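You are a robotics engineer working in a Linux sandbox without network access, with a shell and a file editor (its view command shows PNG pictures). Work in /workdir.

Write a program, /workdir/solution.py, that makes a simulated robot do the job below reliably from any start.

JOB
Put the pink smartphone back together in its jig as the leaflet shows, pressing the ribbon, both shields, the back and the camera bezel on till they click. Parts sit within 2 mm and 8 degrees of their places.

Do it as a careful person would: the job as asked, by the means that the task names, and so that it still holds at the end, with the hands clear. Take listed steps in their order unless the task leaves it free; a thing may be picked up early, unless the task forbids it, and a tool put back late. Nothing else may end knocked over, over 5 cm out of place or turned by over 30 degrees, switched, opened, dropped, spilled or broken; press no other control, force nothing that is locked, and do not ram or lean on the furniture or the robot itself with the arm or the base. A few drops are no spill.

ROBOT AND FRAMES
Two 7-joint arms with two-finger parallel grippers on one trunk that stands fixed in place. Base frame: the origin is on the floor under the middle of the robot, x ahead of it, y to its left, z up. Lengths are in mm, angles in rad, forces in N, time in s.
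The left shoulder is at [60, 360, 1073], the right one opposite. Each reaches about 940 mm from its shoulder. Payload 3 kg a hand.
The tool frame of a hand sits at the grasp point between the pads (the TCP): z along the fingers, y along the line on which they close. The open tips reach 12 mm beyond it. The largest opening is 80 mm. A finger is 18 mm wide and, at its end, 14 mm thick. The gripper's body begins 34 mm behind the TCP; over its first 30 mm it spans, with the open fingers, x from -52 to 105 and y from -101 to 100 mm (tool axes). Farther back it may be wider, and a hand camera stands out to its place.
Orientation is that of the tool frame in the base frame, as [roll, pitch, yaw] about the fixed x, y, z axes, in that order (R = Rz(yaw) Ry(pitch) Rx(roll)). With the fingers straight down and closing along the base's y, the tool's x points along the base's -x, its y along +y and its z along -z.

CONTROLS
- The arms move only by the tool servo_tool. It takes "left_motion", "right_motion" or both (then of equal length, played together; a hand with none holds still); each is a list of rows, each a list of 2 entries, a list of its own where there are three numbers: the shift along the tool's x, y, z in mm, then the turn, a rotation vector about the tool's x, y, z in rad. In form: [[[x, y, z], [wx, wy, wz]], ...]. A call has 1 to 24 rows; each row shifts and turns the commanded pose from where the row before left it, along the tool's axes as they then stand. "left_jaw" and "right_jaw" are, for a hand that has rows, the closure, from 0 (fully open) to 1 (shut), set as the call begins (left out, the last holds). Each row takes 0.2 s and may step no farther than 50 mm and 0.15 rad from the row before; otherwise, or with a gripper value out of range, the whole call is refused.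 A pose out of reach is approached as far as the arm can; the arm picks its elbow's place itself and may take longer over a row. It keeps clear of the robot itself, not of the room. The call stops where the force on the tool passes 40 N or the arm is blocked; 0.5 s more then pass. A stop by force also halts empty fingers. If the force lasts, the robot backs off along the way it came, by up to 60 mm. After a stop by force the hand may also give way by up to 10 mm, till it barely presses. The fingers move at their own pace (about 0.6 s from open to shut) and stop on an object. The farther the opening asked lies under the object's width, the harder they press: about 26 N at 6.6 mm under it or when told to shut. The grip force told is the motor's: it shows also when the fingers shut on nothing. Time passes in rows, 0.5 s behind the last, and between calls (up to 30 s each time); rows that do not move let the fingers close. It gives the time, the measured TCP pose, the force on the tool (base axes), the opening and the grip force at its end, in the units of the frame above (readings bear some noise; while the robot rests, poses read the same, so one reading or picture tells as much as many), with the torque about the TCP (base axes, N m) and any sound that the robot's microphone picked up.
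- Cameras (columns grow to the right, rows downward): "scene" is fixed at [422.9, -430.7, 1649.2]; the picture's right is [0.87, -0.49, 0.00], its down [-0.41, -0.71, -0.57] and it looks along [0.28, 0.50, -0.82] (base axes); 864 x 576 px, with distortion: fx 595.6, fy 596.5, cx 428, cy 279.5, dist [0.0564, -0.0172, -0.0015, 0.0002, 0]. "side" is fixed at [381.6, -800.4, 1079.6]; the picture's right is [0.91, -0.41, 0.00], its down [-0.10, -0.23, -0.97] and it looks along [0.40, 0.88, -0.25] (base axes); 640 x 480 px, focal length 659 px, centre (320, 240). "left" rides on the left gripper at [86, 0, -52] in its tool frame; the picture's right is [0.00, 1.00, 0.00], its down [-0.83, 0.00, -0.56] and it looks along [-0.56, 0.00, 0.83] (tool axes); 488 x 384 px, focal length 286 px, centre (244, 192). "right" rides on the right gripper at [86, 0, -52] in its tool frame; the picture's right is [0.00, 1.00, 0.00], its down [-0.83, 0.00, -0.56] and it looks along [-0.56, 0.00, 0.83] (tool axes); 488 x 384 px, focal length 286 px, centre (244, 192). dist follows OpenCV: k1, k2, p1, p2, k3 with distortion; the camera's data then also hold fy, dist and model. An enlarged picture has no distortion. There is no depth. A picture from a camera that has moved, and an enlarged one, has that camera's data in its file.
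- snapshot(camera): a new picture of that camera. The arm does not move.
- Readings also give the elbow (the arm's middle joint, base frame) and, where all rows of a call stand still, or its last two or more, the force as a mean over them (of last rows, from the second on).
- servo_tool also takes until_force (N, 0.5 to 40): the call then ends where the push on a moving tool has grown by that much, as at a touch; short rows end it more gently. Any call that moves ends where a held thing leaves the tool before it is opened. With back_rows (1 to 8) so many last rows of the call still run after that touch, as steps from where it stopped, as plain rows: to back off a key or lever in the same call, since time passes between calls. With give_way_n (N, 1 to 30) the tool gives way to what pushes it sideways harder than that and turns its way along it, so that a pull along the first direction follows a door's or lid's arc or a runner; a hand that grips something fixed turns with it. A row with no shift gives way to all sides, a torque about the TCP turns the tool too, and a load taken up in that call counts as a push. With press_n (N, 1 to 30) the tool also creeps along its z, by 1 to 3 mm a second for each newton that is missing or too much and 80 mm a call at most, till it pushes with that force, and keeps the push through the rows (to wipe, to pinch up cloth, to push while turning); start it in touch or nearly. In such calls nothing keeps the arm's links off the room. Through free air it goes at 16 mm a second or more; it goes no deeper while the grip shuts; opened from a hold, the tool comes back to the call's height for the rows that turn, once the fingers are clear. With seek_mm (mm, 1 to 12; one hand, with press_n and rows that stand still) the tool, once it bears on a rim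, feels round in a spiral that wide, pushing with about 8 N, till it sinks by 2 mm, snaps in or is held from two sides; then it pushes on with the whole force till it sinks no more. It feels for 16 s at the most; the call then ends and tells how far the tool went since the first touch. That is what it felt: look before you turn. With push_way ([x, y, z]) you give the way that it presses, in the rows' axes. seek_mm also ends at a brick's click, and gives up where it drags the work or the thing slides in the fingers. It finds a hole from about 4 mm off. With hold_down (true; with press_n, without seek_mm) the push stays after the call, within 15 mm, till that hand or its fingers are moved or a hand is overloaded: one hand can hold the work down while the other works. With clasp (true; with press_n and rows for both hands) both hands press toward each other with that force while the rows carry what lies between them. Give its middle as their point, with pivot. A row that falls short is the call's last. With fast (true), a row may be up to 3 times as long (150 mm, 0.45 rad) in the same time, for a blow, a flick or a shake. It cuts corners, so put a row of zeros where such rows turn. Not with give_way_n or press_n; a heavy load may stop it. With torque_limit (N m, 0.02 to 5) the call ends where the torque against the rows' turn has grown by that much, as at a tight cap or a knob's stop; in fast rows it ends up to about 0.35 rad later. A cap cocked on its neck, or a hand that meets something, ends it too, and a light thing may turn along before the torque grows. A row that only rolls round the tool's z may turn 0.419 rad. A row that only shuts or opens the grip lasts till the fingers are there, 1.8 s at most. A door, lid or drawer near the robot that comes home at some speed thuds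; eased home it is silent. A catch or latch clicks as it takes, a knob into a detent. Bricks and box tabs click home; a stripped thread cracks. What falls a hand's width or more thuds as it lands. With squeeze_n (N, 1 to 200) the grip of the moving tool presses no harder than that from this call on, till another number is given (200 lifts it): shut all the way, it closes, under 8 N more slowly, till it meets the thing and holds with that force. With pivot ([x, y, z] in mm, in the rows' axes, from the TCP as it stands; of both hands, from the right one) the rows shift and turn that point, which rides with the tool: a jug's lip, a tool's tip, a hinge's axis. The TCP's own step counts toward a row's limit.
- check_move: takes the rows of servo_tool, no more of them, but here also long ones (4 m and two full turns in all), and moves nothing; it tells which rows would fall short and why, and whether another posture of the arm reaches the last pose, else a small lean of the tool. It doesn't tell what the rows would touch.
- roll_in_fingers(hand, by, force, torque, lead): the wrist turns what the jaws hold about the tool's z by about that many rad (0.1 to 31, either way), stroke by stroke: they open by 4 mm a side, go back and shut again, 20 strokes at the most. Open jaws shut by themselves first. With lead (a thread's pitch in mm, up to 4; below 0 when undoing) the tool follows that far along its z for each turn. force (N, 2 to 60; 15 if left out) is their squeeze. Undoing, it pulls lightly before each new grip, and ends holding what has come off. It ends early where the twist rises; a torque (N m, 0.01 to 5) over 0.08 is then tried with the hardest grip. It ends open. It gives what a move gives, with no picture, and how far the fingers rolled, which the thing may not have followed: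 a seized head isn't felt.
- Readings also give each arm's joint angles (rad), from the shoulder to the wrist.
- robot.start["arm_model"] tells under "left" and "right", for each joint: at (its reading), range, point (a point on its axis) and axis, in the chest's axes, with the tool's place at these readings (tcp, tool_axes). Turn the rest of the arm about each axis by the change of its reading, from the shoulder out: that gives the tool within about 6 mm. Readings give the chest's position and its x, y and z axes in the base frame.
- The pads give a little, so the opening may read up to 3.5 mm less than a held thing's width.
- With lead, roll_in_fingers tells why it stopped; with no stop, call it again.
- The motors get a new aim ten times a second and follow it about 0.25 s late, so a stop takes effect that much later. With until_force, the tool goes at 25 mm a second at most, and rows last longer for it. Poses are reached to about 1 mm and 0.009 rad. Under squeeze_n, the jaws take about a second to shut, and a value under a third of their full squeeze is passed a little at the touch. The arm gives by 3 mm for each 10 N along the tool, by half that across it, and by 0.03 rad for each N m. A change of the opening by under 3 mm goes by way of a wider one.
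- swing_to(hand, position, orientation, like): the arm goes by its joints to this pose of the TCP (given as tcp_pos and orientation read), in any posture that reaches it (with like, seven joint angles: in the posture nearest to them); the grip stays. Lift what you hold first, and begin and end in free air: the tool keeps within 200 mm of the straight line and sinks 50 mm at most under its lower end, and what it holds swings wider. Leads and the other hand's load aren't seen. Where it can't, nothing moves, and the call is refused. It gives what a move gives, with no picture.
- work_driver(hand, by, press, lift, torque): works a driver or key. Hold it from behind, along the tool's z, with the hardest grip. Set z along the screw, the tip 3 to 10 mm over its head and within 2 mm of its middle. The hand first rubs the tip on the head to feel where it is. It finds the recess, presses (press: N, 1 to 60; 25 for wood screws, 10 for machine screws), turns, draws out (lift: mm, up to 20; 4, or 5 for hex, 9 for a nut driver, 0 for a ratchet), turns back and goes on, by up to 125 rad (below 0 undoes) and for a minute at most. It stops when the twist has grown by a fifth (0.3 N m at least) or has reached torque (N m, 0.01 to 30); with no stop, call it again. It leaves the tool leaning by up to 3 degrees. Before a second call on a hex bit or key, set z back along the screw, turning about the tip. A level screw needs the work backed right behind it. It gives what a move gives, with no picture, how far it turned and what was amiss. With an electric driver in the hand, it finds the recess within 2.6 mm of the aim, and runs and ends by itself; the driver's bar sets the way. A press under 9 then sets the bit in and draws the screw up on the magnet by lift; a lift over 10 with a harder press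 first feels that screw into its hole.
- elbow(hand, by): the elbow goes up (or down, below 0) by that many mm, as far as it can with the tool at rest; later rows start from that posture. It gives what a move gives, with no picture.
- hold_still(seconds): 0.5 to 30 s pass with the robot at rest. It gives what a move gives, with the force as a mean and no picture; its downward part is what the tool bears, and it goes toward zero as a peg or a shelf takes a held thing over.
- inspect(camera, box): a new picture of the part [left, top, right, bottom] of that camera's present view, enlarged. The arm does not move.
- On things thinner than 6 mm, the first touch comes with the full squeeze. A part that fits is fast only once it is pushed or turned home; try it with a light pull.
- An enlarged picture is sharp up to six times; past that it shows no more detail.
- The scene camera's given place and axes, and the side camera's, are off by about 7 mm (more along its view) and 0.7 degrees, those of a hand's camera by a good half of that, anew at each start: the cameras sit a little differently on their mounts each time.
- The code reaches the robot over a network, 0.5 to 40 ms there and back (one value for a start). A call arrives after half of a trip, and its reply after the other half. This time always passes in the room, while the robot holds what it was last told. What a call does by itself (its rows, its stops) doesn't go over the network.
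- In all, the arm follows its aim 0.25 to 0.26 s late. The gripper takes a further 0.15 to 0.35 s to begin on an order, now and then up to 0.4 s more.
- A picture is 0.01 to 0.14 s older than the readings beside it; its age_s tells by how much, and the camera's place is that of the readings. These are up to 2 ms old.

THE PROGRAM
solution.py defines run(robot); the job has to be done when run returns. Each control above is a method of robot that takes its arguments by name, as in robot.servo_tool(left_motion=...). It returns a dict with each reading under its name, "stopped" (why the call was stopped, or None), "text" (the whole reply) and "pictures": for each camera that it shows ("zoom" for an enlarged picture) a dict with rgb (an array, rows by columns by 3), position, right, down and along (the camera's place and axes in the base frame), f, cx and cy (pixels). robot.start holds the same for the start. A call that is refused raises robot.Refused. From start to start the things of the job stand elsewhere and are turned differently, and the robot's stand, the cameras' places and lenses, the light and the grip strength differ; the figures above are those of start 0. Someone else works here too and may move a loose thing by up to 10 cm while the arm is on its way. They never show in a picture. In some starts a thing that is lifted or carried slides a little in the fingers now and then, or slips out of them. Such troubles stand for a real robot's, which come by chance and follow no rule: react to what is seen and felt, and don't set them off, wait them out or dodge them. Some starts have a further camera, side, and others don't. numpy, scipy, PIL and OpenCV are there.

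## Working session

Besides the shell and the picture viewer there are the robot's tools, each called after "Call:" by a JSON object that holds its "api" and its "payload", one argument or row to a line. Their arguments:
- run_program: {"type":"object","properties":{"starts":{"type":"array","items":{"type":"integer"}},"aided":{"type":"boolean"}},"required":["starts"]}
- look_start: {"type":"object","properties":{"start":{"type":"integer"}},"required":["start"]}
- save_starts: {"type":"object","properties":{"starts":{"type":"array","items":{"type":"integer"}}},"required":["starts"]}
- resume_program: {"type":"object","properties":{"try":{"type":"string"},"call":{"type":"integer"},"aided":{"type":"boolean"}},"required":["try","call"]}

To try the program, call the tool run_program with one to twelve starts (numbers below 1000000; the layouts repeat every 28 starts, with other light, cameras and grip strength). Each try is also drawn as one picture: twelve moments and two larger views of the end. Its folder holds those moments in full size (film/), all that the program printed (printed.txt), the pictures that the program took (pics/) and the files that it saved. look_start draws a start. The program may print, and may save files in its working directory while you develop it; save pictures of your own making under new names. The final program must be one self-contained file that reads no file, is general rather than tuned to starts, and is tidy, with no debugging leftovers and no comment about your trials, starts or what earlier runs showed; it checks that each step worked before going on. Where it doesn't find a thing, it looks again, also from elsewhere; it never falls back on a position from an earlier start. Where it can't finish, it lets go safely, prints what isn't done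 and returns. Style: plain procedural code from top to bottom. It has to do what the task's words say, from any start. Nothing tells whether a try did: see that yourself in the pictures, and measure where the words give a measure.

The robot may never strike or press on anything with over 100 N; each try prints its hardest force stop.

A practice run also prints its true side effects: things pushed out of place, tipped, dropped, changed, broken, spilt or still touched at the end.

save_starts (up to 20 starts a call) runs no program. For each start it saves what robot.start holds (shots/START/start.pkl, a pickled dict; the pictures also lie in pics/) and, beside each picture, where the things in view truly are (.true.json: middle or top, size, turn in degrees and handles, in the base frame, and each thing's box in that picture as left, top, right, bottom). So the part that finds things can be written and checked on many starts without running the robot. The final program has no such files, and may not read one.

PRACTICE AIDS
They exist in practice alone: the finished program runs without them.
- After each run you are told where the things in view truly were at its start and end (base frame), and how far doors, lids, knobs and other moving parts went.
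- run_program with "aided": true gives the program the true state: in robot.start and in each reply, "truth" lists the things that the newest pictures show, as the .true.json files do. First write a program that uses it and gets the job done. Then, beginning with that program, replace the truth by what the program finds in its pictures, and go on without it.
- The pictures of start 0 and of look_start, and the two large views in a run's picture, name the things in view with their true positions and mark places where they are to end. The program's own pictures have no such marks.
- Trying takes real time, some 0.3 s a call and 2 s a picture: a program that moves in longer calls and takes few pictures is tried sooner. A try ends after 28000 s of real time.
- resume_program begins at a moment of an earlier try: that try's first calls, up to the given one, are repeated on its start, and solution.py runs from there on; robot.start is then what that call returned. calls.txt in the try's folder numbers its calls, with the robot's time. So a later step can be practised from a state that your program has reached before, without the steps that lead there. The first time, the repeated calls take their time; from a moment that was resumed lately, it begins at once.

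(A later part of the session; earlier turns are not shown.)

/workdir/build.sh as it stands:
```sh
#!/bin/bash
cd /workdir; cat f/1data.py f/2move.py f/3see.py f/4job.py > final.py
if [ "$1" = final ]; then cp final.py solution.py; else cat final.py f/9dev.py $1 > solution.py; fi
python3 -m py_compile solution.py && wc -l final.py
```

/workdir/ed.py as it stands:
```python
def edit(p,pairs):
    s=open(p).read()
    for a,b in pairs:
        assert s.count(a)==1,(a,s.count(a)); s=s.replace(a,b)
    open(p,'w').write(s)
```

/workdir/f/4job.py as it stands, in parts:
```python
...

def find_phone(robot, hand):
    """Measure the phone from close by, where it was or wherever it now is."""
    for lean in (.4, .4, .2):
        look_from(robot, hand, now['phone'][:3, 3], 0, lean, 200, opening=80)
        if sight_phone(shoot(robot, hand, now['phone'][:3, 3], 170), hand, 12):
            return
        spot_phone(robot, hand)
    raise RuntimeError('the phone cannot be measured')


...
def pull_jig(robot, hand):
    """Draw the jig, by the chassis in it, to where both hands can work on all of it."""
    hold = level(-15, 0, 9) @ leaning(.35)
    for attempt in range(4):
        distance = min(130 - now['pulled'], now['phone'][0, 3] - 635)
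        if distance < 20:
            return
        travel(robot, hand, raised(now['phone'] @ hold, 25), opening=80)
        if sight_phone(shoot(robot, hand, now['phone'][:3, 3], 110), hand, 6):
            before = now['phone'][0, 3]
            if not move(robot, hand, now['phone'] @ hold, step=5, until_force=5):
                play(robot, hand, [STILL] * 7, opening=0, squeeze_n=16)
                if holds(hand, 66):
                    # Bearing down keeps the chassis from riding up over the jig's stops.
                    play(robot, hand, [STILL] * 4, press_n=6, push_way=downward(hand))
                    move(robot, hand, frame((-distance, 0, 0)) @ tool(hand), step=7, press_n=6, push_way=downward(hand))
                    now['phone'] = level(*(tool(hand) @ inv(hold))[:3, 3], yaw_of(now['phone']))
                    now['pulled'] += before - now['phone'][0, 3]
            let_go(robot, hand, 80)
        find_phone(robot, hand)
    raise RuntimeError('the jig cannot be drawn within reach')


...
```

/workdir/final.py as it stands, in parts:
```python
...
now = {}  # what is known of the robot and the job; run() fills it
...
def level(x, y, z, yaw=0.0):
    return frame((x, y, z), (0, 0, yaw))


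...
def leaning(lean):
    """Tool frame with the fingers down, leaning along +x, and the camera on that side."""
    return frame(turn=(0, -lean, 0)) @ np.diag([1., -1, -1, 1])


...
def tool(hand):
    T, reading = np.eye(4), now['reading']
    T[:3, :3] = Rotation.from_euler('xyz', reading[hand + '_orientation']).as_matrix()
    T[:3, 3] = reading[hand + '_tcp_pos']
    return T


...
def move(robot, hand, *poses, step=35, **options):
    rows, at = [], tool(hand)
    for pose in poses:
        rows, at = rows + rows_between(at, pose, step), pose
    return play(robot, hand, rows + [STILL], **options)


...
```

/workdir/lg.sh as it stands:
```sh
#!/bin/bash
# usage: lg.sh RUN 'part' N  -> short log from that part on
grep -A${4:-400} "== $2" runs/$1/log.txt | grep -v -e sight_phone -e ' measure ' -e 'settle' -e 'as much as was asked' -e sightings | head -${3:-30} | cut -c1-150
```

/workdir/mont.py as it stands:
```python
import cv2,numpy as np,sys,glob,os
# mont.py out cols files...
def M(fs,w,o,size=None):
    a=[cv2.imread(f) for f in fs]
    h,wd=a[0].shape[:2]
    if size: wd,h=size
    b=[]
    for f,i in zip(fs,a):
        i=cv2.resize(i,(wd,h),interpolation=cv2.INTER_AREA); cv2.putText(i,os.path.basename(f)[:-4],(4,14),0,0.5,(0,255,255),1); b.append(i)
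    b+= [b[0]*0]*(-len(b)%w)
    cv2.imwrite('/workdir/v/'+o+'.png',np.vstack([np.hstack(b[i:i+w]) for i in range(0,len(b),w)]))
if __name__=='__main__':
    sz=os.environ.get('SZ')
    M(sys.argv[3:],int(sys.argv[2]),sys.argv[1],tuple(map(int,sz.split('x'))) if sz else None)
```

Call:
{"api": "run_program", "payload": {
  "starts": [141,136,143,148,149,150,151,152,153,154,155,156]
}}

```text
start 141: the program ran to its end; ended at 860 s after 625 calls; force stops 0; side effects: none; picture: runs/085_start141/film.png
truly, at the start (base frame, mm): blue logic board middle [756.0, 283.0, 754.0], turned -90.0 degrees; green socket board middle [755.0, 219.0, 754.0], turned -90.0 degrees; loudspeaker module middle [755.0, 165.0, 755.0], turned -90.0 degrees; large silver camera middle [694.0, 289.0, 756.0], turned -90.0 degrees; gold wide camera middle [694.0, 231.0, 756.0], turned -90.0 degrees; small black camera middle [693.0, 173.0, 755.0], turned -90.0 degrees; red earpiece middle [638.0, 290.0, 755.0], turned -90.0 degrees; coin motor middle [638.0, 231.0, 755.0], turned -90.0 degrees; silver flat battery middle [811.0, -158.0, 755.0], turned -91.0 degrees; orange ribbon strip middle [795.0, -234.0, 753.0], turned -91.0 degrees; steel upper shield middle [717.0, -156.0, 755.0], turned -91.0 degrees; black lower shield middle [674.0, -219.0, 755.0], turned -91.0 degrees; pink back shell middle [760.0, -317.0, 756.0], turned -91.0 degrees; camera bezel middle [637.0, 174.0, 754.0], turned -90.0 degrees; white sorting board middle [694.0, 231.0, 746.0], turned -90.0 degrees; teal sorting board middle [751.0, -235.0, 748.0], turned -91.0 degrees
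truly, at the end (base frame, mm): blue logic board middle [804.0, -30.0, 758.0], turned -90.0 degrees; green socket board middle [711.0, -21.0, 758.0], turned -90.0 degrees; loudspeaker module middle [712.0, -43.0, 759.0], turned -90.0 degrees; large silver camera middle [824.0, -1.0, 760.0], turned -90.0 degrees; gold wide camera middle [809.0, -1.0, 760.0], turned -89.0 degrees; small black camera middle [827.0, -41.0, 759.0], turned -89.0 degrees; red earpiece middle [827.0, -23.0, 759.0], turned -90.0 degrees; coin motor middle [711.0, 0.0, 759.0], turned -89.0 degrees; silver flat battery middle [755.0, -22.0, 759.0], turned -90.0 degrees; orange ribbon strip middle [755.0, -22.0, 761.0], turned -90.0 degrees; steel upper shield middle [811.0, -30.0, 761.0], turned -90.0 degrees; black lower shield middle [711.0, -23.0, 761.0], turned -90.0 degrees; pink back shell middle [767.0, -22.0, 761.0], turned -89.0 degrees; camera bezel middle [817.0, -1.0, 764.0], turned -91.0 degrees; white sorting board middle [694.0, 231.0, 746.0], turned -90.0 degrees; teal sorting board middle [751.0, -235.0, 748.0], turned -91.0 degrees
The phone is together.
calls 625 pics 153 batter:stopped in row 3 (right h unwind

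start 136: the program ran to its end; ended at 783 s after 550 calls; force stops 0; side effects: none; picture: runs/085_start136/film.png
truly, at the start (base frame, mm): blue logic board middle [819.0, 329.0, 754.0], turned -102.0 degrees; green socket board middle [806.0, 266.0, 754.0], turned -102.0 degrees; loudspeaker module middle [795.0, 214.0, 755.0], turned -102.0 degrees; large silver camera middle [760.0, 348.0, 756.0], turned -102.0 degrees; gold wide camera middle [748.0, 291.0, 756.0], turned -102.0 degrees; small black camera middle [736.0, 234.0, 755.0], turned -102.0 degrees; red earpiece middle [705.0, 359.0, 755.0], turned -102.0 degrees; coin motor middle [693.0, 303.0, 755.0], turned -102.0 degrees; silver flat battery middle [806.0, -239.0, 755.0], turned -84.0 degrees; orange ribbon strip middle [800.0, -316.0, 753.0], turned -84.0 degrees; steel upper shield middle [712.0, -249.0, 755.0], turned -84.0 degrees; black lower shield middle [677.0, -317.0, 755.0], turned -84.0 degrees; pink back shell middle [774.0, -403.0, 756.0], turned -84.0 degrees; camera bezel middle [681.0, 246.0, 754.0], turned -102.0 degrees; white sorting board middle [748.0, 291.0, 746.0], turned -102.0 degrees; teal sorting board middle [756.0, -323.0, 748.0], turned -84.0 degrees
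truly, at the end (base frame, mm): blue logic board middle [802.0, -28.0, 758.0], turned -90.0 degrees; green socket board middle [709.0, -19.0, 758.0], turned -90.0 degrees; loudspeaker module middle [709.0, -41.0, 759.0], turned -90.0 degrees; large silver camera middle [821.0, 0.0, 760.0], turned -90.0 degrees; gold wide camera middle [806.0, 0.0, 760.0], turned -90.0 degrees; small black camera middle [824.0, -40.0, 759.0], turned -90.0 degrees; red earpiece middle [825.0, -21.0, 759.0], turned -90.0 degrees; coin motor middle [708.0, 2.0, 759.0], turned -91.0 degrees; silver flat battery middle [752.0, -21.0, 759.0], turned -90.0 degrees; orange ribbon strip middle [752.0, -21.0, 761.0], turned -91.0 degrees; steel upper shield middle [808.0, -29.0, 761.0], turned -90.0 degrees; black lower shield middle [709.0, -21.0, 761.0], turned -90.0 degrees; pink back shell middle [764.0, -21.0, 761.0], turned -90.0 degrees; camera bezel middle [814.0, 0.0, 764.0], turned -90.0 degrees; white sorting board middle [748.0, 291.0, 746.0], turned -102.0 degrees; teal sorting board middle [756.0, -323.0, 748.0], turned -84.0 degrees
The phone is together.
calls 550 pics 142 unwind

start 143: the program ran to its end; ended at 931 s after 650 calls; force stops 0; side effects: none; picture: runs/085_start143/film.png
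truly, at the start (base frame, mm): blue logic board middle [851.0, 279.0, 754.0], turned -116.0 degrees; green socket board middle [822.0, 222.0, 754.0], turned -116.0 degrees; loudspeaker module middle [799.0, 173.0, 755.0], turned -116.0 degrees; large silver camera middle [798.0, 312.0, 756.0], turned -116.0 degrees; gold wide camera middle [772.0, 260.0, 756.0], turned -116.0 degrees; red earpiece middle [748.0, 337.0, 755.0], turned -116.0 degrees; coin motor middle [722.0, 285.0, 755.0], turned -116.0 degrees; silver flat battery middle [821.0, -233.0, 755.0], turned -109.0 degrees; orange ribbon strip middle [783.0, -300.0, 753.0], turned -109.0 degrees; steel upper shield middle [732.0, -203.0, 755.0], turned -109.0 degrees; black lower shield middle [672.0, -250.0, 755.0], turned -109.0 degrees; pink back shell middle [724.0, -369.0, 756.0], turned -109.0 degrees; camera bezel middle [696.0, 233.0, 754.0], turned -116.0 degrees; white sorting board middle [772.0, 260.0, 746.0], turned -116.0 degrees; teal sorting board middle [741.0, -288.0, 748.0], turned -109.0 degrees; pink phone chassis middle [765.0, 30.0, 757.0], turned -90.0 degrees
truly, at the end (base frame, mm): blue logic board middle [805.0, 23.0, 758.0], turned -90.0 degrees; green socket board middle [712.0, 33.0, 758.0], turned -90.0 degrees; loudspeaker module middle [713.0, 11.0, 759.0], turned -90.0 degrees; large silver camera middle [825.0, 52.0, 760.0], turned -90.0 degrees; gold wide camera middle [810.0, 52.0, 760.0], turned -90.0 degrees; red earpiece middle [828.0, 30.0, 759.0], turned -90.0 degrees; coin motor middle [712.0, 54.0, 759.0], turned -90.0 degrees; silver flat battery middle [756.0, 31.0, 759.0], turned -90.0 degrees; orange ribbon strip middle [756.0, 31.0, 761.0], turned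 -90.0 degrees; steel upper shield middle [812.0, 23.0, 761.0], turned -90.0 degrees; black lower shield middle [712.0, 31.0, 761.0], turned -90.0 degrees; pink back shell middle [768.0, 31.0, 761.0], turned -90.0 degrees; camera bezel middle [818.0, 52.0, 764.0], turned -91.0 degrees; teal sorting board middle [741.0, -288.0, 748.0], turned -109.0 degrees; white sorting board middle [772.0, 260.0, 746.0], turned -116.0 degrees
The phone is together.
calls 650 pics 164 ribbon:stopped in row 12 (right  ribbon:find review bezel:snap, pop

start 148: the program ran to its end; ended at 122 s after 61 calls; force stops 0; side effects: none; picture: runs/085_start148/film.png
truly, at the start (base frame, mm): blue logic board middle [830.0, 302.0, 754.0], turned -76.0 degrees; green socket board middle [845.0, 240.0, 754.0], turned -76.0 degrees; loudspeaker module middle [858.0, 188.0, 755.0], turned -76.0 degrees; large silver camera middle [768.0, 293.0, 756.0], turned -76.0 degrees; gold wide camera middle [782.0, 237.0, 756.0], turned -76.0 degrees; small black camera middle [796.0, 180.0, 755.0], turned -76.0 degrees; red earpiece middle [714.0, 280.0, 755.0], turned -76.0 degrees; coin motor middle [728.0, 223.0, 755.0], turned -76.0 degrees; silver flat battery middle [854.0, -236.0, 755.0], turned -82.0 degrees; orange ribbon strip middle [850.0, -313.0, 753.0], turned -82.0 degrees; steel upper shield middle [761.0, -249.0, 755.0], turned -82.0 degrees; black lower shield middle [728.0, -318.0, 755.0], turned -82.0 degrees; pink back shell middle [828.0, -401.0, 756.0], turned -82.0 degrees; camera bezel middle [742.0, 167.0, 754.0], turned -76.0 degrees; white sorting board middle [782.0, 237.0, 746.0], turned -76.0 degrees; teal sorting board middle [807.0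, -321.0, 748.0], turned -82.0 degrees
truly, at the end (base frame, mm): blue logic board middle [830.0, 302.0, 754.0], turned -76.0 degrees; green socket board middle [845.0, 240.0, 754.0], turned -76.0 degrees; loudspeaker module middle [858.0, 188.0, 755.0], turned -76.0 degrees; large silver camera middle [768.0, 293.0, 756.0], turned -76.0 degrees; gold wide camera middle [782.0, 237.0, 756.0], turned -76.0 degrees; small black camera middle [796.0, 180.0, 755.0], turned -76.0 degrees; red earpiece middle [714.0, 280.0, 755.0], turned -76.0 degrees; coin motor middle [728.0, 223.0, 755.0], turned -76.0 degrees; silver flat battery middle [854.0, -236.0, 755.0], turned -82.0 degrees; orange ribbon strip middle [850.0, -313.0, 753.0], turned -82.0 degrees; steel upper shield middle [761.0, -249.0, 755.0], turned -82.0 degrees; black lower shield middle [728.0, -318.0, 755.0], turned -82.0 degrees; pink back shell middle [828.0, -401.0, 756.0], turned -82.0 degrees; camera bezel middle [742.0, 167.0, 754.0], turned -76.0 degrees; white sorting board middle [782.0, 237.0, 746.0], turned -76.0 degrees; teal sorting board middle [807.0, -321.0, 748.0], turned -82.0 degrees
Not done: the jig cannot be drawn within reach; the logic board is not fitted; the gold camera is not fitted; the silver camera is not fitted; the earpiece is not fitted; the black camera is not fitted; the socket board is not fitted; the loudspeaker is not fitted; the coin motor is not fitted; the battery is not fitted; the ribbon is not fitted; the lower shield is not fitted; the upper shield is not fitted; the back is not fitted; the bezel is not fitted
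calls 61 pics 17

start 149: the program ran to its end; ended at 853 s after 586 calls; force stops 0; side effects: none; picture: runs/085_start149/film.png
truly, at the start (base frame, mm): blue logic board middle [853.0, 457.0, 754.0], turned -78.0 degrees; green socket board middle [867.0, 394.0, 754.0], turned -78.0 degrees; loudspeaker module middle [878.0, 342.0, 755.0], turned -78.0 degrees; large silver camera middle [791.0, 449.0, 756.0], turned -78.0 degrees; gold wide camera middle [804.0, 393.0, 756.0], turned -78.0 degrees; red earpiece middle [736.0, 437.0, 755.0], turned -78.0 degrees; coin motor middle [749.0, 381.0, 755.0], turned -78.0 degrees; silver flat battery middle [796.0, -146.0, 755.0], turned -77.0 degrees; orange ribbon strip middle [800.0, -224.0, 753.0], turned -77.0 degrees; steel upper shield middle [704.0, -168.0, 755.0], turned -77.0 degrees; black lower shield middle [678.0, -240.0, 755.0], turned -77.0 degrees; pink back shell middle [786.0, -313.0, 756.0], turned -77.0 degrees; camera bezel middle [762.0, 324.0, 754.0], turned -78.0 degrees; white sorting board middle [804.0, 393.0, 746.0], turned -78.0 degrees
truly, at the end (base frame, mm): blue logic board middle [802.0, 75.0, 758.0], turned -90.0 degrees; green socket board middle [709.0, 85.0, 758.0], turned -90.0 degrees; loudspeaker module middle [709.0, 63.0, 759.0], turned -90.0 degrees; large silver camera middle [821.0, 103.0, 760.0], turned -90.0 degrees; gold wide camera middle [806.0, 103.0, 760.0], turned -90.0 degrees; red earpiece middle [825.0, 82.0, 759.0], turned -90.0 degrees; coin motor middle [709.0, 105.0, 759.0], turned -91.0 degrees; silver flat battery middle [752.0, 83.0, 759.0], turned -90.0 degrees; orange ribbon strip middle [752.0, 83.0, 761.0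], turned -90.0 degrees; steel upper shield middle [808.0, 75.0, 761.0], turned -90.0 degrees; black lower shield middle [709.0, 83.0, 761.0], turned -90.0 degrees; pink back shell middle [765.0, 83.0, 761.0], turned -90.0 degrees; camera bezel middle [815.0, 104.0, 764.0], turned -90.0 degrees; teal sorting board middle [757.0, -236.0, 748.0], turned -77.0 degrees; white sorting board middle [804.0, 393.0, 746.0], turned -78.0 degrees
The phone is together.
calls 586 pics 141 loudsp:nudge

start 150: the program ran to its end; ended at 935 s after 697 calls; force stops 0; side effects: none; picture: runs/085_start150/film.png
truly, at the start (base frame, mm): blue logic board middle [847.0, 361.0, 754.0], turned -95.0 degrees; green socket board middle [842.0, 298.0, 754.0], turned -95.0 degrees; loudspeaker module middle [837.0, 244.0, 755.0], turned -95.0 degrees; large silver camera middle [785.0, 372.0, 756.0], turned -95.0 degrees; gold wide camera middle [781.0, 314.0, 756.0], turned -95.0 degrees; small black camera middle [776.0, 257.0, 755.0], turned -95.0 degrees; red earpiece middle [730.0, 377.0, 755.0], turned -95.0 degrees; coin motor middle [725.0, 319.0, 755.0], turned -95.0 degrees; silver flat battery middle [766.0, -251.0, 755.0], turned -88.0 degrees; orange ribbon strip middle [754.0, -328.0, 753.0], turned -88.0 degrees; steel upper shield middle [672.0, -254.0, 755.0], turned -88.0 degrees; black lower shield middle [632.0, -319.0, 755.0], turned -88.0 degrees; pink back shell middle [722.0, -413.0, 756.0], turned -88.0 degrees; camera bezel middle [720.0, 261.0, 754.0], turned -95.0 degrees; teal sorting board middle [710.0, -331.0, 748.0], turned -88.0 degrees; pink phone chassis middle [765.0, -20.0, 757.0], turned -90.0 degrees
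truly, at the end (base frame, mm): blue logic board middle [806.0, -28.0, 758.0], turned -90.0 degrees; green socket board middle [712.0, -18.0, 758.0], turned -90.0 degrees; loudspeaker module middle [713.0, -40.0, 759.0], turned -90.0 degrees; silver flat battery middle [756.0, -20.0, 759.0], turned -90.0 degrees; orange ribbon strip middle [756.0, -20.0, 761.0], turned -89.0 degrees; steel upper shield middle [812.0, -27.0, 761.0], turned -90.0 degrees; black lower shield middle [713.0, -20.0, 761.0], turned -89.0 degrees; pink back shell middle [768.0, -20.0, 761.0], turned -89.0 degrees; camera bezel middle [818.0, 2.0, 764.0], turned -90.0 degrees; teal sorting board middle [710.0, -331.0, 748.0], turned -88.0 degrees; white sorting board middle [781.0, 314.0, 746.0], turned -95.0 degrees
The phone is together.
calls 697 pics 151 batter:stopped in row 3 (right h unwind

start 151: the program ran to its end; ended at 963 s after 700 calls; force stops 0; side effects: none; picture: runs/085_start151/film.png
truly, at the start (base frame, mm): blue logic board middle [789.0, 426.0, 754.0], turned -62.0 degrees; green socket board middle [819.0, 370.0, 754.0], turned -62.0 degrees; loudspeaker module middle [844.0, 322.0, 755.0], turned -62.0 degrees; large silver camera middle [731.0, 402.0, 756.0], turned -62.0 degrees; gold wide camera middle [758.0, 351.0, 756.0], turned -62.0 degrees; red earpiece middle [682.0, 376.0, 755.0], turned -62.0 degrees; silver flat battery middle [754.0, -155.0, 755.0], turned -89.0 degrees; orange ribbon strip middle [741.0, -231.0, 753.0], turned -89.0 degrees; steel upper shield middle [660.0, -156.0, 755.0], turned -89.0 degrees; black lower shield middle [619.0, -221.0, 755.0], turned -89.0 degrees; pink back shell middle [708.0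, -316.0, 756.0], turned -89.0 degrees; camera bezel middle [736.0, 274.0, 754.0], turned -62.0 degrees; teal sorting board middle [697.0, -234.0, 748.0], turned -89.0 degrees; pink phone chassis middle [765.0, 30.0, 757.0], turned -90.0 degrees; aluminium phone jig middle [765.0, 30.0, 749.0], turned -90.0 degrees; white sorting board middle [758.0, 351.0, 746.0], turned -62.0 degrees
truly, at the end (base frame, mm): blue logic board middle [802.0, 20.0, 758.0], turned -90.0 degrees; green socket board middle [709.0, 31.0, 758.0], turned -91.0 degrees; loudspeaker module middle [709.0, 9.0, 759.0], turned -91.0 degrees; large silver camera middle [822.0, 49.0, 760.0], turned -91.0 degrees; gold wide camera middle [807.0, 49.0, 760.0], turned -91.0 degrees; red earpiece middle [825.0, 27.0, 759.0], turned -90.0 degrees; silver flat battery middle [753.0, 28.0, 759.0], turned -91.0 degrees; orange ribbon strip middle [753.0, 29.0, 761.0], turned -91.0 degrees; steel upper shield middle [809.0, 20.0, 761.0], turned -91.0 degrees; black lower shield middle [709.0, 29.0, 761.0], turned -91.0 degrees; pink back shell middle [765.0, 29.0, 761.0], turned -90.0 degrees; camera bezel middle [815.0, 49.0, 764.0], turned -91.0 degrees; teal sorting board middle [697.0, -234.0, 748.0], turned -89.0 degrees; white sorting board middle [758.0, 351.0, 746.0], turned -62.0 degrees
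The phone is together.
calls 700 pics 145 earpie:nudge

start 152: the program ran to its end; ended at 993 s after 695 calls; force stops 0; side effects: none; picture: runs/085_start152/film.png
truly, at the start (base frame, mm): blue logic board middle [802.0, 467.0, 754.0], turned -53.0 degrees; green socket board middle [840.0, 416.0, 754.0], turned -53.0 degrees; loudspeaker module middle [873.0, 373.0, 755.0], turned -53.0 degrees; large silver camera middle [749.0, 435.0, 756.0], turned -53.0 degrees; gold wide camera middle [784.0, 388.0, 756.0], turned -53.0 degrees; small black camera middle [819.0, 342.0, 755.0], turned -53.0 degrees; red earpiece middle [704.0, 401.0, 755.0], turned -53.0 degrees; coin motor middle [739.0, 355.0, 755.0], turned -53.0 degrees; silver flat battery middle [865.0, -132.0, 755.0], turned -93.0 degrees; orange ribbon strip middle [848.0, -207.0, 753.0], turned -93.0 degrees; steel upper shield middle [771.0, -127.0, 755.0], turned -93.0 degrees; black lower shield middle [726.0, -189.0, 755.0], turned -93.0 degrees; pink back shell middle [810.0, -289.0, 756.0], turned -93.0 degrees; camera bezel middle [774.0, 308.0, 754.0], turned -53.0 degrees; teal sorting board middle [804.0, -207.0, 748.0], turned -93.0 degrees; pink phone chassis middle [765.0, 80.0, 757.0], turned -90.0 degrees
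truly, at the end (base frame, mm): blue logic board middle [801.0, 73.0, 758.0], turned -90.0 degrees; green socket board middle [708.0, 83.0, 758.0], turned -90.0 degrees; loudspeaker module middle [709.0, 61.0, 759.0], turned -90.0 degrees; large silver camera middle [821.0, 102.0, 760.0], turned -90.0 degrees; gold wide camera middle [806.0, 102.0, 760.0], turned -90.0 degrees; red earpiece middle [824.0, 80.0, 759.0], turned -90.0 degrees; coin motor middle [708.0, 104.0, 759.0], turned -91.0 degrees; silver flat battery middle [752.0, 81.0, 759.0], turned -90.0 degrees; orange ribbon strip middle [752.0, 81.0, 761.0], turned -90.0 degrees; steel upper shield middle [808.0, 73.0, 761.0], turned -90.0 degrees; black lower shield middle [708.0, 81.0, 761.0], turned -90.0 degrees; pink back shell middle [764.0, 81.0, 761.0], turned -90.0 degrees; camera bezel middle [814.0, 102.0, 764.0], turned -90.0 degrees; white sorting board middle [784.0, 389.0, 746.0], turned -53.0 degrees; teal sorting board middle [804.0, -207.0, 748.0], turned -93.0 degrees
The phone is together.
calls 695 pics 162 logic :nudge gold c:stopped in row 11 (left h gold c:find review earpie:nudge loudsp:nudge batter:nudge bezel:stopped in row 7 (left ha bezel:find review

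start 153: the program ran to its end; ended at 722 s after 481 calls; force stops 0; side effects: none; picture: runs/085_start153/film.png
truly, at the start (base frame, mm): blue logic board middle [823.0, 235.0, 754.0], turned -112.0 degrees; green socket board middle [799.0, 176.0, 754.0], turned -112.0 degrees; loudspeaker module middle [778.0, 126.0, 755.0], turned -112.0 degrees; large silver camera middle [768.0, 265.0, 756.0], turned -112.0 degrees; gold wide camera middle [746.0, 211.0, 756.0], turned -112.0 degrees; small black camera middle [724.0, 157.0, 755.0], turned -112.0 degrees; red earpiece middle [717.0, 286.0, 755.0], turned -112.0 degrees; coin motor middle [694.0, 232.0, 755.0], turned -112.0 degrees; silver flat battery middle [847.0, -175.0, 755.0], turned -99.0 degrees; orange ribbon strip middle [822.0, -248.0, 753.0], turned -99.0 degrees; steel upper shield middle [754.0, -161.0, 755.0], turned -99.0 degrees; black lower shield middle [703.0, -218.0, 755.0], turned -99.0 degrees; pink back shell middle [776.0, -326.0, 756.0], turned -99.0 degrees; camera bezel middle [672.0, 179.0, 754.0], turned -112.0 degrees; teal sorting board middle [778.0, -243.0, 748.0], turned -99.0 degrees; white sorting board middle [746.0, 211.0, 746.0], turned -112.0 degrees
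truly, at the end (base frame, mm): blue logic board middle [802.0, -27.0, 758.0], turned -90.0 degrees; green socket board middle [709.0, -19.0, 758.0], turned -90.0 degrees; loudspeaker module middle [709.0, -40.0, 759.0], turned -90.0 degrees; large silver camera middle [821.0, 1.0, 760.0], turned -90.0 degrees; gold wide camera middle [806.0, 1.0, 760.0], turned -90.0 degrees; red earpiece middle [825.0, -20.0, 759.0], turned -89.0 degrees; coin motor middle [708.0, 2.0, 759.0], turned -93.0 degrees; silver flat battery middle [752.0, -20.0, 759.0], turned -90.0 degrees; orange ribbon strip middle [752.0, -20.0, 761.0], turned -89.0 degrees; steel upper shield middle [808.0, -27.0, 761.0], turned -90.0 degrees; black lower shield middle [709.0, -20.0, 761.0], turned -90.0 degrees; pink back shell middle [765.0, -20.0, 761.0], turned -89.0 degrees; camera bezel middle [814.0, 2.0, 764.0], turned -90.0 degrees; white sorting board middle [746.0, 211.0, 746.0], turned -112.0 degrees; teal sorting board middle [778.0, -243.0, 748.0], turned -99.0 degrees
The phone is together.
calls 481 pics 139 unwind

start 154: the program ran to its end; ended at 1030 s after 735 calls; force stops 0; side effects: none; picture: runs/085_start154/film.png
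truly, at the start (base frame, mm): blue logic board middle [885.0, 457.0, 754.0], turned -88.0 degrees; green socket board middle [887.0, 393.0, 754.0], turned -88.0 degrees; loudspeaker module middle [889.0, 339.0, 755.0], turned -88.0 degrees; large silver camera middle [823.0, 461.0, 756.0], turned -88.0 degrees; gold wide camera middle [825.0, 403.0, 756.0], turned -88.0 degrees; red earpiece middle [767.0, 460.0, 755.0], turned -88.0 degrees; silver flat battery middle [745.0, -8.0, 755.0], turned -80.0 degrees; orange ribbon strip middle [744.0, -85.0, 753.0], turned -80.0 degrees; steel upper shield middle [652.0, -24.0, 755.0], turned -80.0 degrees; black lower shield middle [621.0, -94.0, 755.0], turned -80.0 degrees; pink back shell middle [724.0, -174.0, 756.0], turned -80.0 degrees; camera bezel middle [770.0, 344.0, 754.0], turned -88.0 degrees; teal sorting board middle [701.0, -95.0, 748.0], turned -80.0 degrees; pink phone chassis middle [765.0, 130.0, 757.0], turned -90.0 degrees; aluminium phone jig middle [765.0, 130.0, 749.0], turned -90.0 degrees
truly, at the end (base frame, mm): blue logic board middle [802.0, 121.0, 758.0], turned -90.0 degrees; green socket board middle [709.0, 131.0, 758.0], turned -90.0 degrees; loudspeaker module middle [710.0, 109.0, 759.0], turned -90.0 degrees; silver flat battery middle [753.0, 129.0, 759.0], turned -90.0 degrees; orange ribbon strip middle [753.0, 129.0, 761.0], turned -90.0 degrees; steel upper shield middle [809.0, 121.0, 761.0], turned -91.0 degrees; black lower shield middle [709.0, 130.0, 761.0], turned -90.0 degrees; pink back shell middle [765.0, 129.0, 761.0], turned -91.0 degrees; camera bezel middle [815.0, 150.0, 764.0], turned -92.0 degrees; teal sorting board middle [701.0, -95.0, 748.0],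 turned -80.0 degrees; pink phone chassis middle [765.0, 129.0, 757.0], turned -90.0 degrees; white sorting board middle [825.0, 403.0, 746.0], turned -88.0 degrees; aluminium phone jig middle [765.0, 129.0, 749.0], turned -90.0 degrees
The phone is together.
calls 735 pics 171 earpie:nudge black :nudge batter:stopped in row 6 (right h batter:find batter:find batter:nudge review

start 155: the program ran to its end; ended at 842 s after 586 calls; force stops 0; side effects: none; picture: runs/085_start155/film.png
truly, at the start (base frame, mm): blue logic board middle [868.0, 321.0, 754.0], turned -101.0 degrees; green socket board middle [855.0, 258.0, 754.0], turned -101.0 degrees; loudspeaker module middle [845.0, 205.0, 755.0], turned -101.0 degrees; large silver camera middle [808.0, 339.0, 756.0], turned -101.0 degrees; gold wide camera middle [797.0, 282.0, 756.0], turned -101.0 degrees; red earpiece middle [753.0, 349.0, 755.0], turned -101.0 degrees; coin motor middle [742.0, 292.0, 755.0], turned -101.0 degrees; silver flat battery middle [861.0, -291.0, 755.0], turned -96.0 degrees; orange ribbon strip middle [839.0, -365.0, 753.0], turned -96.0 degrees; steel upper shield middle [768.0, -281.0, 755.0], turned -96.0 degrees; black lower shield middle [719.0, -340.0, 755.0], turned -96.0 degrees; pink back shell middle [796.0, -445.0, 756.0], turned -96.0 degrees; camera bezel middle [731.0, 235.0, 754.0], turned -101.0 degrees; pink phone chassis middle [765.0, -20.0, 757.0], turned -90.0 degrees; aluminium phone jig middle [765.0, -20.0, 749.0], turned -90.0 degrees; teal sorting board middle [795.0, -362.0, 748.0], turned -96.0 degrees
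truly, at the end (base frame, mm): blue logic board middle [802.0, -27.0, 758.0], turned -90.0 degrees; green socket board middle [709.0, -18.0, 758.0], turned -90.0 degrees; loudspeaker module middle [709.0, -39.0, 759.0], turned -90.0 degrees; large silver camera middle [821.0, 2.0, 760.0], turned -90.0 degrees; red earpiece middle [825.0, -20.0, 759.0], turned -90.0 degrees; silver flat battery middle [752.0, -19.0, 759.0], turned -90.0 degrees; orange ribbon strip middle [752.0, -19.0, 761.0], turned -90.0 degrees; steel upper shield middle [808.0, -27.0, 761.0], turned -90.0 degrees; black lower shield middle [709.0, -19.0, 761.0], turned -90.0 degrees; pink back shell middle [765.0, -19.0, 761.0], turned -90.0 degrees; camera bezel middle [815.0, 2.0, 764.0], turned -89.0 degrees; teal sorting board middle [795.0, -362.0, 748.0], turned -96.0 degrees; white sorting board middle [797.0, 282.0, 746.0], turned -101.0 degrees
The phone is together.
calls 586 pics 146 earpie:nudge unwind

start 156: the program ran to its end; ended at 769 s after 539 calls; force stops 0; side effects: none; picture: runs/085_start156/film.png
truly, at the start (base frame, mm): blue logic board middle [804.0, 318.0, 754.0], turned -91.0 degrees; green socket board middle [803.0, 254.0, 754.0], turned -91.0 degrees; loudspeaker module middle [802.0, 200.0, 755.0], turned -91.0 degrees; large silver camera middle [742.0, 325.0, 756.0], turned -91.0 degrees; gold wide camera middle [741.0, 267.0, 756.0], turned -91.0 degrees; red earpiece middle [686.0, 326.0, 755.0], turned -91.0 degrees; coin motor middle [685.0, 268.0, 755.0], turned -91.0 degrees; silver flat battery middle [854.0, -214.0, 755.0], turned -113.0 degrees; orange ribbon strip middle [811.0, -279.0, 753.0], turned -113.0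 degrees; steel upper shield middle [767.0, -177.0, 755.0], turned -113.0 degrees; black lower shield middle [704.0, -220.0, 755.0], turned -113.0 degrees; pink back shell middle [747.0, -343.0, 756.0], turned -113.0 degrees; camera bezel middle [684.0, 210.0, 754.0], turned -91.0 degrees; teal sorting board middle [770.0, -263.0, 748.0], turned -113.0 degrees; pink phone chassis middle [765.0, 30.0, 757.0], turned -90.0 degrees; aluminium phone jig middle [765.0, 30.0, 749.0], turned -90.0 degrees
truly, at the end (base frame, mm): blue logic board middle [803.0, 24.0, 758.0], turned -90.0 degrees; green socket board middle [710.0, 33.0, 758.0], turned -90.0 degrees; loudspeaker module middle [711.0, 11.0, 759.0], turned -90.0 degrees; large silver camera middle [823.0, 53.0, 760.0], turned -90.0 degrees; gold wide camera middle [808.0, 53.0, 760.0], turned -90.0 degrees; red earpiece middle [826.0, 31.0, 759.0], turned -90.0 degrees; coin motor middle [710.0, 54.0, 759.0], turned -93.0 degrees; silver flat battery middle [754.0, 32.0, 759.0], turned -90.0 degrees; orange ribbon strip middle [754.0, 32.0, 761.0], turned -89.0 degrees; steel upper shield middle [810.0, 24.0, 761.0], turned -90.0 degrees; black lower shield middle [710.0, 31.0, 761.0], turned -90.0 degrees; pink back shell middle [766.0, 32.0, 761.0], turned -89.0 degrees; camera bezel middle [816.0, 53.0, 764.0], turned -90.0 degrees; white sorting board middle [741.0, 267.0, 746.0], turned -91.0 degrees; teal sorting board middle [770.0, -263.0, 748.0], turned -113.0 degrees
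The phone is together.
calls 539 pics 141
```

```bash
cd /workdir && cut -c1-220 runs/085_start148/log.txt | head -50; SZ=366x288 python3 mont.py a 4 runs/085_start148/n00[7-9]*.jpg runs/085_start148/n01[0-1]*.jpg runs/085_start148/n016*.jpg
```

```text
  13 c4  spot_phone left <762.4 -22.1 759.0 y0.0> 0.00
  41 c17 . lsq 42 0.93
  41 c17  calibrate right [3.48 0.26 -8.96 | 0.0 -0.1 0.1] <765.1 -20.4 758.7 y0.0>
  44 c19 . sight_phone n007 [0.01 0.05 0.04 | -0.0 0.0 0.0] 1.00
  46 c20 . !  stopped in row 7 (right hand): the force on the tool changed by as much as was asked; the  <751.0 -20.5 768.7 y0.1 t19.8> w 80.00 F (-0.10 -0.60 0.30) 
  51 c24 .. sight_phone n008 [-0.05 0.10 -0.05 | 0.0 -0.0 -0.0] 0.97
  51 c24 . find_phone right <765.1 -20.2 758.7 y0.0> 0.00
  53 c26 . sight_phone n009 [0.07 -0.19 0.02 | -0.0 0.0 -0.0] 1.00
  55 c27 . !  stopped in row 6 (right hand): the force on the tool changed by as much as was asked; the  <751.0 -18.9 768.6 y0.0 t19.9> w 80.00 F (-0.20 -0.10 0.80) 
  60 c31 .. sight_phone n010 [-0.12 -0.02 -0.01 | 0.0 0.0 -0.0] 0.99
  60 c31 . find_phone right <765.0 -20.4 758.7 y0.0> 0.00
  62 c33 . sight_phone n011 [0.11 -0.03 0.02 | -0.0 -0.0 0.0] 1.00
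  65 c34 . !  stopped in row 7 (right hand): the force on the tool changed by as much as was asked; the  <749.4 -21.2 768.9 y0.3 t19.8> w 80.00 F (1.00 -0.30 0.40) 
  70 c38 .. sight_phone n012 [-0.17 0.08 -0.02 | 0.0 0.0 0.0] 0.98
  70 c38 . find_phone right <765.0 -20.4 758.7 y0.0> 0.00
  72 c40 . sight_phone n013 [0.10 -0.09 0.08 | -0.0 0.0 -0.0] 1.00
  88 c48 .. sight_phone n014 [2.03 0.05 -0.85 | -0.0 0.0 0.2] 0.98
  88 c48 . find_phone right <640.0 -20.5 758.7 y0.2> 127.10
  90 c50 .. sight_phone n015 [-0.10 -0.13 -0.03 | -0.0 -0.0 -0.0] 0.98
  90 c50 . find_phone right <639.9 -20.6 758.6 y0.1> 127.10
 117 c58 .. sight_phone n016 [-1.10 -0.42 0.04 | 0.0 0.0 0.1] 0.98
 117 c58 . find_phone right <765.3 -21.1 758.7 y0.3> 127.10
 117 c58  push_jig_back right <765.3 -21.1 758.7 y0.3> 1.71
```

View /workdir/v/a.png

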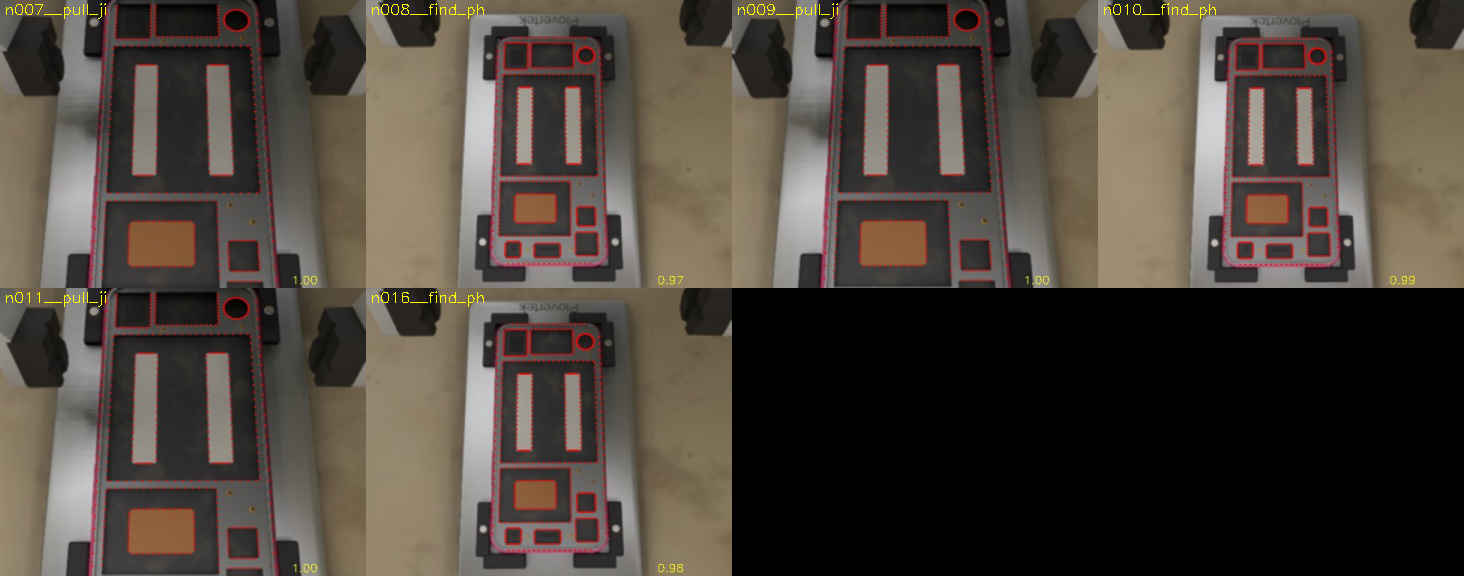

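```bash
cd /workdir && python3 - <<'EOF'
from ed import edit
edit('f/4job.py', [("""    hold = level(-15, 0, 9) @ leaning(.35)
    for attempt in range(4):
        distance = min(130 - now['pulled'], now['phone'][0, 3] - 635)
        if distance < 20:
            return
""", """    hold = level(-15, 0, 9) @ leaning(.35)
    for attempt in range(6):
        distance = min(130 - now['pulled'], now['phone'][0, 3] - 635)
        if distance < 20:
            return
        if attempt == 5:
            raise RuntimeError('the jig cannot be drawn within reach')
"""), ("""            if not move(robot, hand, now['phone'] @ hold, step=5, until_force=5):
""", """            move(robot, hand, now['phone'] @ hold, step=5, until_force=5)
            # A touch at the very end is the jig's plate; one before it is the chassis' rim.
            if tool(hand)[2, 3] < (now['phone'] @ hold)[2, 3] + 2.5:
"""), ("""        find_phone(robot, hand)
    raise RuntimeError('the jig cannot be drawn within reach')
""", """        find_phone(robot, hand)
""")])
EOF
./build.sh; for f in runs/0{48,49,54,66,70,77,85}*/log.txt; do sed '/pull_jig/q' $f | grep -c "as much as was asked"; done | sort | uniq -c; grep -A14 "== battery" runs/085_start141/log.txt | grep -v sight_phone | cut -c1-210;  grep -A14 "== battery" runs/085_start150/log.txt | grep -v sight_phone| cut -c1-210; echo; grep -A40 "== bezel" runs/085_start143/log.txt | grep -v -e sight_phone -e measure | cut -c1-210 | tail -18
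```

```text
1076 final.py
     76 0
      6 1
      1 2
      1 3
 469 c341  == battery
 479 c343 ... recognise n100 (<810.7 -158.2 752.6 y-1.1> 1.00) None
 481 c346 ... measure n101 (<810.6 -158.2 753.3 y-1.1> 1.00)
 481 c346 .. examine (<810.1 -158.2 752.7 y-1.2> 56 1.00)
 485 c348 .. settle 1 [-0.04 -0.11 0.29 | 0.2 -0.1 0.2] 
 490 c351 . grasp [0.11 -0.27 0.39 | -0.0 0.3 0.0] w 55.40 8.30 0.96
 495 c355 .. sight_held n104  at [0.62 -2.24 5.81 | -0.1 -0.4 0.1] 0.97
 499 c359 .. settle 4 [-0.26 -0.07 0.00 | -0.0 0.0 0.1] 
 499 c360 .. sight_held n105  at [-0.19 -0.10 3.42 | -0.0 0.1 0.1] 0.97
 508 c368 .. settle 8 [0.23 0.17 -0.04 | -0.0 0.0 0.2] 
 508 c369 .. sight_held n106  at [0.14 0.18 3.36 | -0.0 0.1 0.2] 0.91
 545 c413  == battery
 554 c415 ... recognise n097 (<765.7 -251.3 752.8 y1.7> 0.94) None
 557 c418 ... measure n098 (<765.6 -251.3 752.9 y1.8> 0.97)
 557 c418 .. examine (<765.1 -251.3 752.2 y1.7> 56 1.00)
 561 c421 .. settle 2 [0.15 0.19 -0.18 | -0.2 0.2 -0.1] 
 566 c424 . grasp [-0.42 0.10 -0.05 | 0.0 0.6 -0.0] w 55.30 9.20 0.96
 571 c428 .. sight_held n101  at [2.19 1.15 6.76 | 0.0 0.1 -0.4] 0.96
 573 c430 .. settle 2 [0.06 0.12 0.24 | -0.0 0.1 0.1] 
 573 c431 .. sight_held n102  at [0.05 0.06 3.24 | 0.0 0.1 0.1] 0.98
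 576 c433 .. !  stopped in row 3 (right hand): the held thing left the tool; the commanded pose is now the <635.0 -20.2 778.9 y0.2 t15.0> w 58.70 F (-0.40 0.90 0.00) 
 576 c433 . deliver True

 842 c597 ... recognise n154 (<695.8 232.6 752.0 y153.6> 0.90) None
 844 c600 .. examine (<695.7 232.6 752.4 y-26.2> 17 0.82)
 851 c606 .. settle 5 [-0.22 -0.59 -0.39 | 0.1 0.2 -0.2] 
 856 c609 . grasp [0.34 -0.15 0.12 | -0.0 0.2 -0.0] w 16.30 10.70 0.80
 860 c613 .. sight_held n158  at [-1.30 0.03 5.93 | 0.1 0.3 -0.1] 0.91
 870 c622 .. settle 9 [0.18 0.14 0.21 | 0.1 0.3 -0.1] 
 870 c623 .. sight_held n159  at [0.17 0.25 2.47 | 0.1 0.3 -0.1] 0.91
 873 c625 . deliver True
 877 c629 .. inspect_place [0.06 0.35 1.35 | -0.1 -0.9 -0.5]
 887 c632 ... ! snap, pop stopped in row 7 (left hand): the force on the tool changed by as much as was asked; the c <691.8 51.6 777.4 y0.0> w 0.10 F (0.40 0.20 0.20) 
 888 c633 .. press None
 888 c633 . seat bezel True
 888 c633  fit True
 894 c636 . ! snap stopped in row 9 (left hand): the force on the tool changed by as much as was asked; the c <642.6 30.7 776.2 y-0.3> w 0.10 F (-1.10 1.20 1.50) 
 896 c637  press None
 898 c639 . find_phone left <642.1 30.5 758.4 y0.3> 127.94
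 926 c647 . find_phone left <767.8 31.1 758.4 y0.1> 127.94
 926 c647  push_jig_back left <767.8 31.1 758.4 y0.1> 2.30
```

```bash
cd /workdir && python3 stats.py 085 | cut -c1-190; ./lg.sh 085_start154 battery 34
```

```text
logic board   n11 rel z 4.3(3.2..5.3) F>15:0 share 0.93/0.96  med [ 0.11 -0.02  0.02  0.    0.1   0.1 ] mad [0.22 0.24 0.01 0.   0.15 0.15] 
      085_start152 F 10.1 at [0.1  0.24 4.09 0.  ] -> [ 0.03  1.02  0.97  3.   -0.1   0.1 ] 0.93
gold camera   n10 rel z 2.8(2.5..3.1) F>15:5 share 0.89/0.92  med [ 0.22  0.01  0.21  0.3  -0.3   0.  ] mad [0.2  0.12 0.02 0.3  0.15 0.45] 
silver camera n11 rel z 2.7(2.4..3.3) F>15:0 share 0.79/0.85  med [ 0.06  0.3   0.15  2.   -0.4  -1.1 ] mad [0.18 0.18 0.04 0.9  0.75 1.2 ] 
earpiece      n11 rel z 3.2(2.4..3.9) F>15:3 share 0.82/0.98  med [ 0.11  0.06  0.21 -0.1   0.5  -0.2 ] mad [0.12 0.34 0.18 0.15 0.3  0.45] 
      085_start151 F 6.0 at [-0.2  -0.23  2.64  0.1 ] -> [ 0.13  1.55  1.21  9.6   0.6  -3.5 ] 0.86
      085_start152 F 7.1 at [-0.16 -0.29  3.43 -0.1 ] -> [  1.07   0.02   1.25  -0.1  -18.2   -0.9 ] 0.82
      085_start154 F 9.0 at [-0.02  0.37  2.42 -0.  ] -> [-0.95  1.32  2.31  3.1   3.5   0.3 ] 0.94
      085_start155 F 7.4 at [0.12 0.1  3.47 0.  ] -> [ 0.21 -0.95  1.12 -8.5   0.5  -0.2 ] 0.9
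black camera  n11 rel z 3.4(3.0..4.1) F>15:4 share 0.88/0.94  med [ 0.11 -0.11  0.06 -1.2  -1.6   0.  ] mad [0.17 0.24 0.08 1.2  0.75 0.  ] 
      085_start154 F 25.8 at [0.1  0.01 3.67 0.2 ] -> [  1.16  -0.01   1.18  -0.6  -14.     0.  ] 0.88
socket board  n11 rel z 4.2(3.4..4.7) F>15:0 share 0.94/0.95  med [ 0.15  0.02  0.13 -0.1   0.3   0.  ] mad [0.1  0.12 0.03 0.15 0.15 0.3 ] 
loudspeaker   n11 rel z 2.8(2.1..3.4) F>15:0 share 0.86/0.88  med [ 0.03  0.14  0.3   0.2   0.6  -0.1 ] mad [0.15 0.15 0.06 0.15 0.3  0.3 ] 
      085_start149 F 4.7 at [ 0.03  0.15  2.64 -0.  ] -> [-0.25  1.44  1.27  9.8  -0.1  -0.8 ] 1.0
      085_start152 F 5.4 at [-0.23  0.16  3.38 -0.2 ] -> [ 0.95  0.76  2.17  0.1   0.6  -0.3 ] 1.0
coin motor    n11 rel z 4.0(3.4..4.7) F>15:2 share 0.88/0.95  med [ 0.03 -0.06 -0.05 -0.8   0.    0.  ] mad [0.14 0.12 0.04 0.45 0.45 0.  ] 
battery       n10 rel z 3.2(2.6..4.0) F>15:0 share 0.92/0.95  med [-0.16  0.1   0.07 -0.3  -0.1   0.05] mad [0.17 0.29 0.05 0.15 0.15 0.15] 
      085_start152 F 11.0 at [ 0.17 -0.02  3.05  0.1 ] -> [ 0.96  0.31  1.16 -0.2  -1.9   0.4 ] 0.99
ribbon        n10 rel z 2.2(1.9..2.9) F>15:5 share 0.94/0.98  med [ 0.08  0.02  1.13 -0.9   0.25  0.05] mad [0.17 0.14 0.09 0.67 0.22 0.3 ]           
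lower shield  n11 rel z 2.1(1.9..2.9) F>15:0 share 0.81/0.89  med [ 0.48  0.11  1.79  0.4   0.   -0.4 ] mad [0.24 0.06 0.3  0.15 0.45 0.3 ]         4 4 
      085_start141 F 9.2 at [ 0.32 -0.04  1.89 -0.1 ] -> [ 0.74  0.07  1.86  0.2  -0.9  -0.1 ] 0.88
      085_start150 F 7.9 at [ 0.08  0.06  1.91 -0.3 ] -> [ 0.74  0.28  2.67  0.9  -0.3  -0.6 ] 0.81
upper shield  n11 rel z 4.0(3.5..4.5) F>15:0 share 1.00/1.00  med [0.25 0.07 1.49 0.1  0.   0.  ] mad [0.07 0.05 0.12 0.15 0.15 0.15]           
back          n11 rel z 2.4(1.9..2.8) F>15:0 share 0.94/0.97  med [-0.12 -0.18  0.53  0.6   0.    0.  ] mad [0.36 0.15 0.09 0.45 0.15 0.15] 4 4 7 4 4 4 4 4 4 7 4
      085_start155 F 8.9 at [ 0.03 -0.01  2.43  0.2 ] -> [-0.26 -0.88  0.47  0.5  -0.    0.3 ] 0.94
bezel         n10 rel z 2.4(1.8..2.8) F>15:0 share 0.87/0.98  med [ 0.07  0.08  1.17 -0.2  -0.1  -0.1 ] mad [0.16 0.23 0.09 0.9  0.15 0.45]   p         
 599 c443  == battery
 610 c445 ... recognise n096 (<744.8 -8.4 752.6 y9.5> 1.00) None
 612 c448 .. examine (<744.2 -8.3 752.5 y9.5> 56 1.00)
 622 c454 . grasp [-0.56 0.10 -0.14 | 0.0 0.4 -0.0] w 55.50 9.00 0.98
 623 c455 ... !  stopped in row 6 (right hand): the held thing left the tool; the commanded pose is now the <667.4 49.7 798.0 y3.1 t14.9> w 52.70 F (-
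 623 c455 .. travel stopped in row 6 (right hand): the held thing left the tool; the commanded pose is now the measured one <631.3 75.6 796.2 y0.4 t14
 623 c455 . deliver False
 627 c458 ... recognise n099 (<679.6 40.6 748.4 y5.2> 0.75) None
 630 c461 .. examine (<679.4 39.8 744.9 y5.6 t10.5> 56 0.98)
 633 c463 . grasp False w 64.00 0.10 0.98
 635 c465 ... recognise n101 (<679.3 40.6 747.9 y5.6 t0.7> 0.65) None
 640 c468 .. examine (<679.4 40.3 745.9 y5.3 t2.3> 62 0.75)
 649 c473 . grasp [0.20 -2.32 -0.20 | -11.7 0.0 0.0] w 61.40 9.10 0.55
 654 c477 .. sight_held n105  at [-0.41 0.83 6.28 | 0.2 0.0 -0.0] 0.66
 656 c480 .. sight_held n106  at [-0.06 0.18 2.45 | 0.2 -0.1 0.0] 0.50
 660 c482 . deliver True
 666 c486 .. inspect_place [-0.29 2.09 1.14 | 2.0 -0.2 -0.3]
 683 c493 .. nudge None
 687 c497 .. inspect_place [-0.44 0.03 0.22 | -0.8 -0.6 0.2]
 687 c497 . seat battery True
 687 c497  fit False
 691 c501 .. inspect_place [0.16 -0.03 -0.04 | -0.0 0.1 0.2]
 691 c501 . seat logic board True
 696 c505 .. inspect_place [0.22 0.05 0.30 | 0.7 0.1 0.0]
 696 c505 . seat gold camera True
 700 c509 .. inspect_place [0.07 0.03 0.31 | 0.5 0.3 -0.1]
 700 c509 . seat silver camera True
 705 c513 .. inspect_place [0.21 -0.21 0.08 | 0.1 0.5 0.2]
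 705 c513 . seat earpiece True
 710 c517 .. inspect_place [0.07 0.34 0.07 | -0.0 -1.6 -0.0]
 710 c517 . seat black camera True
 714 c521 .. inspect_place [-0.10 0.01 0.16 | -0.3 0.2 0.2]
 714 c521 . seat socket board True
 718 c525 .. inspect_place [0.10 0.19 0.33 | 0.0 0.3 0.1]
```

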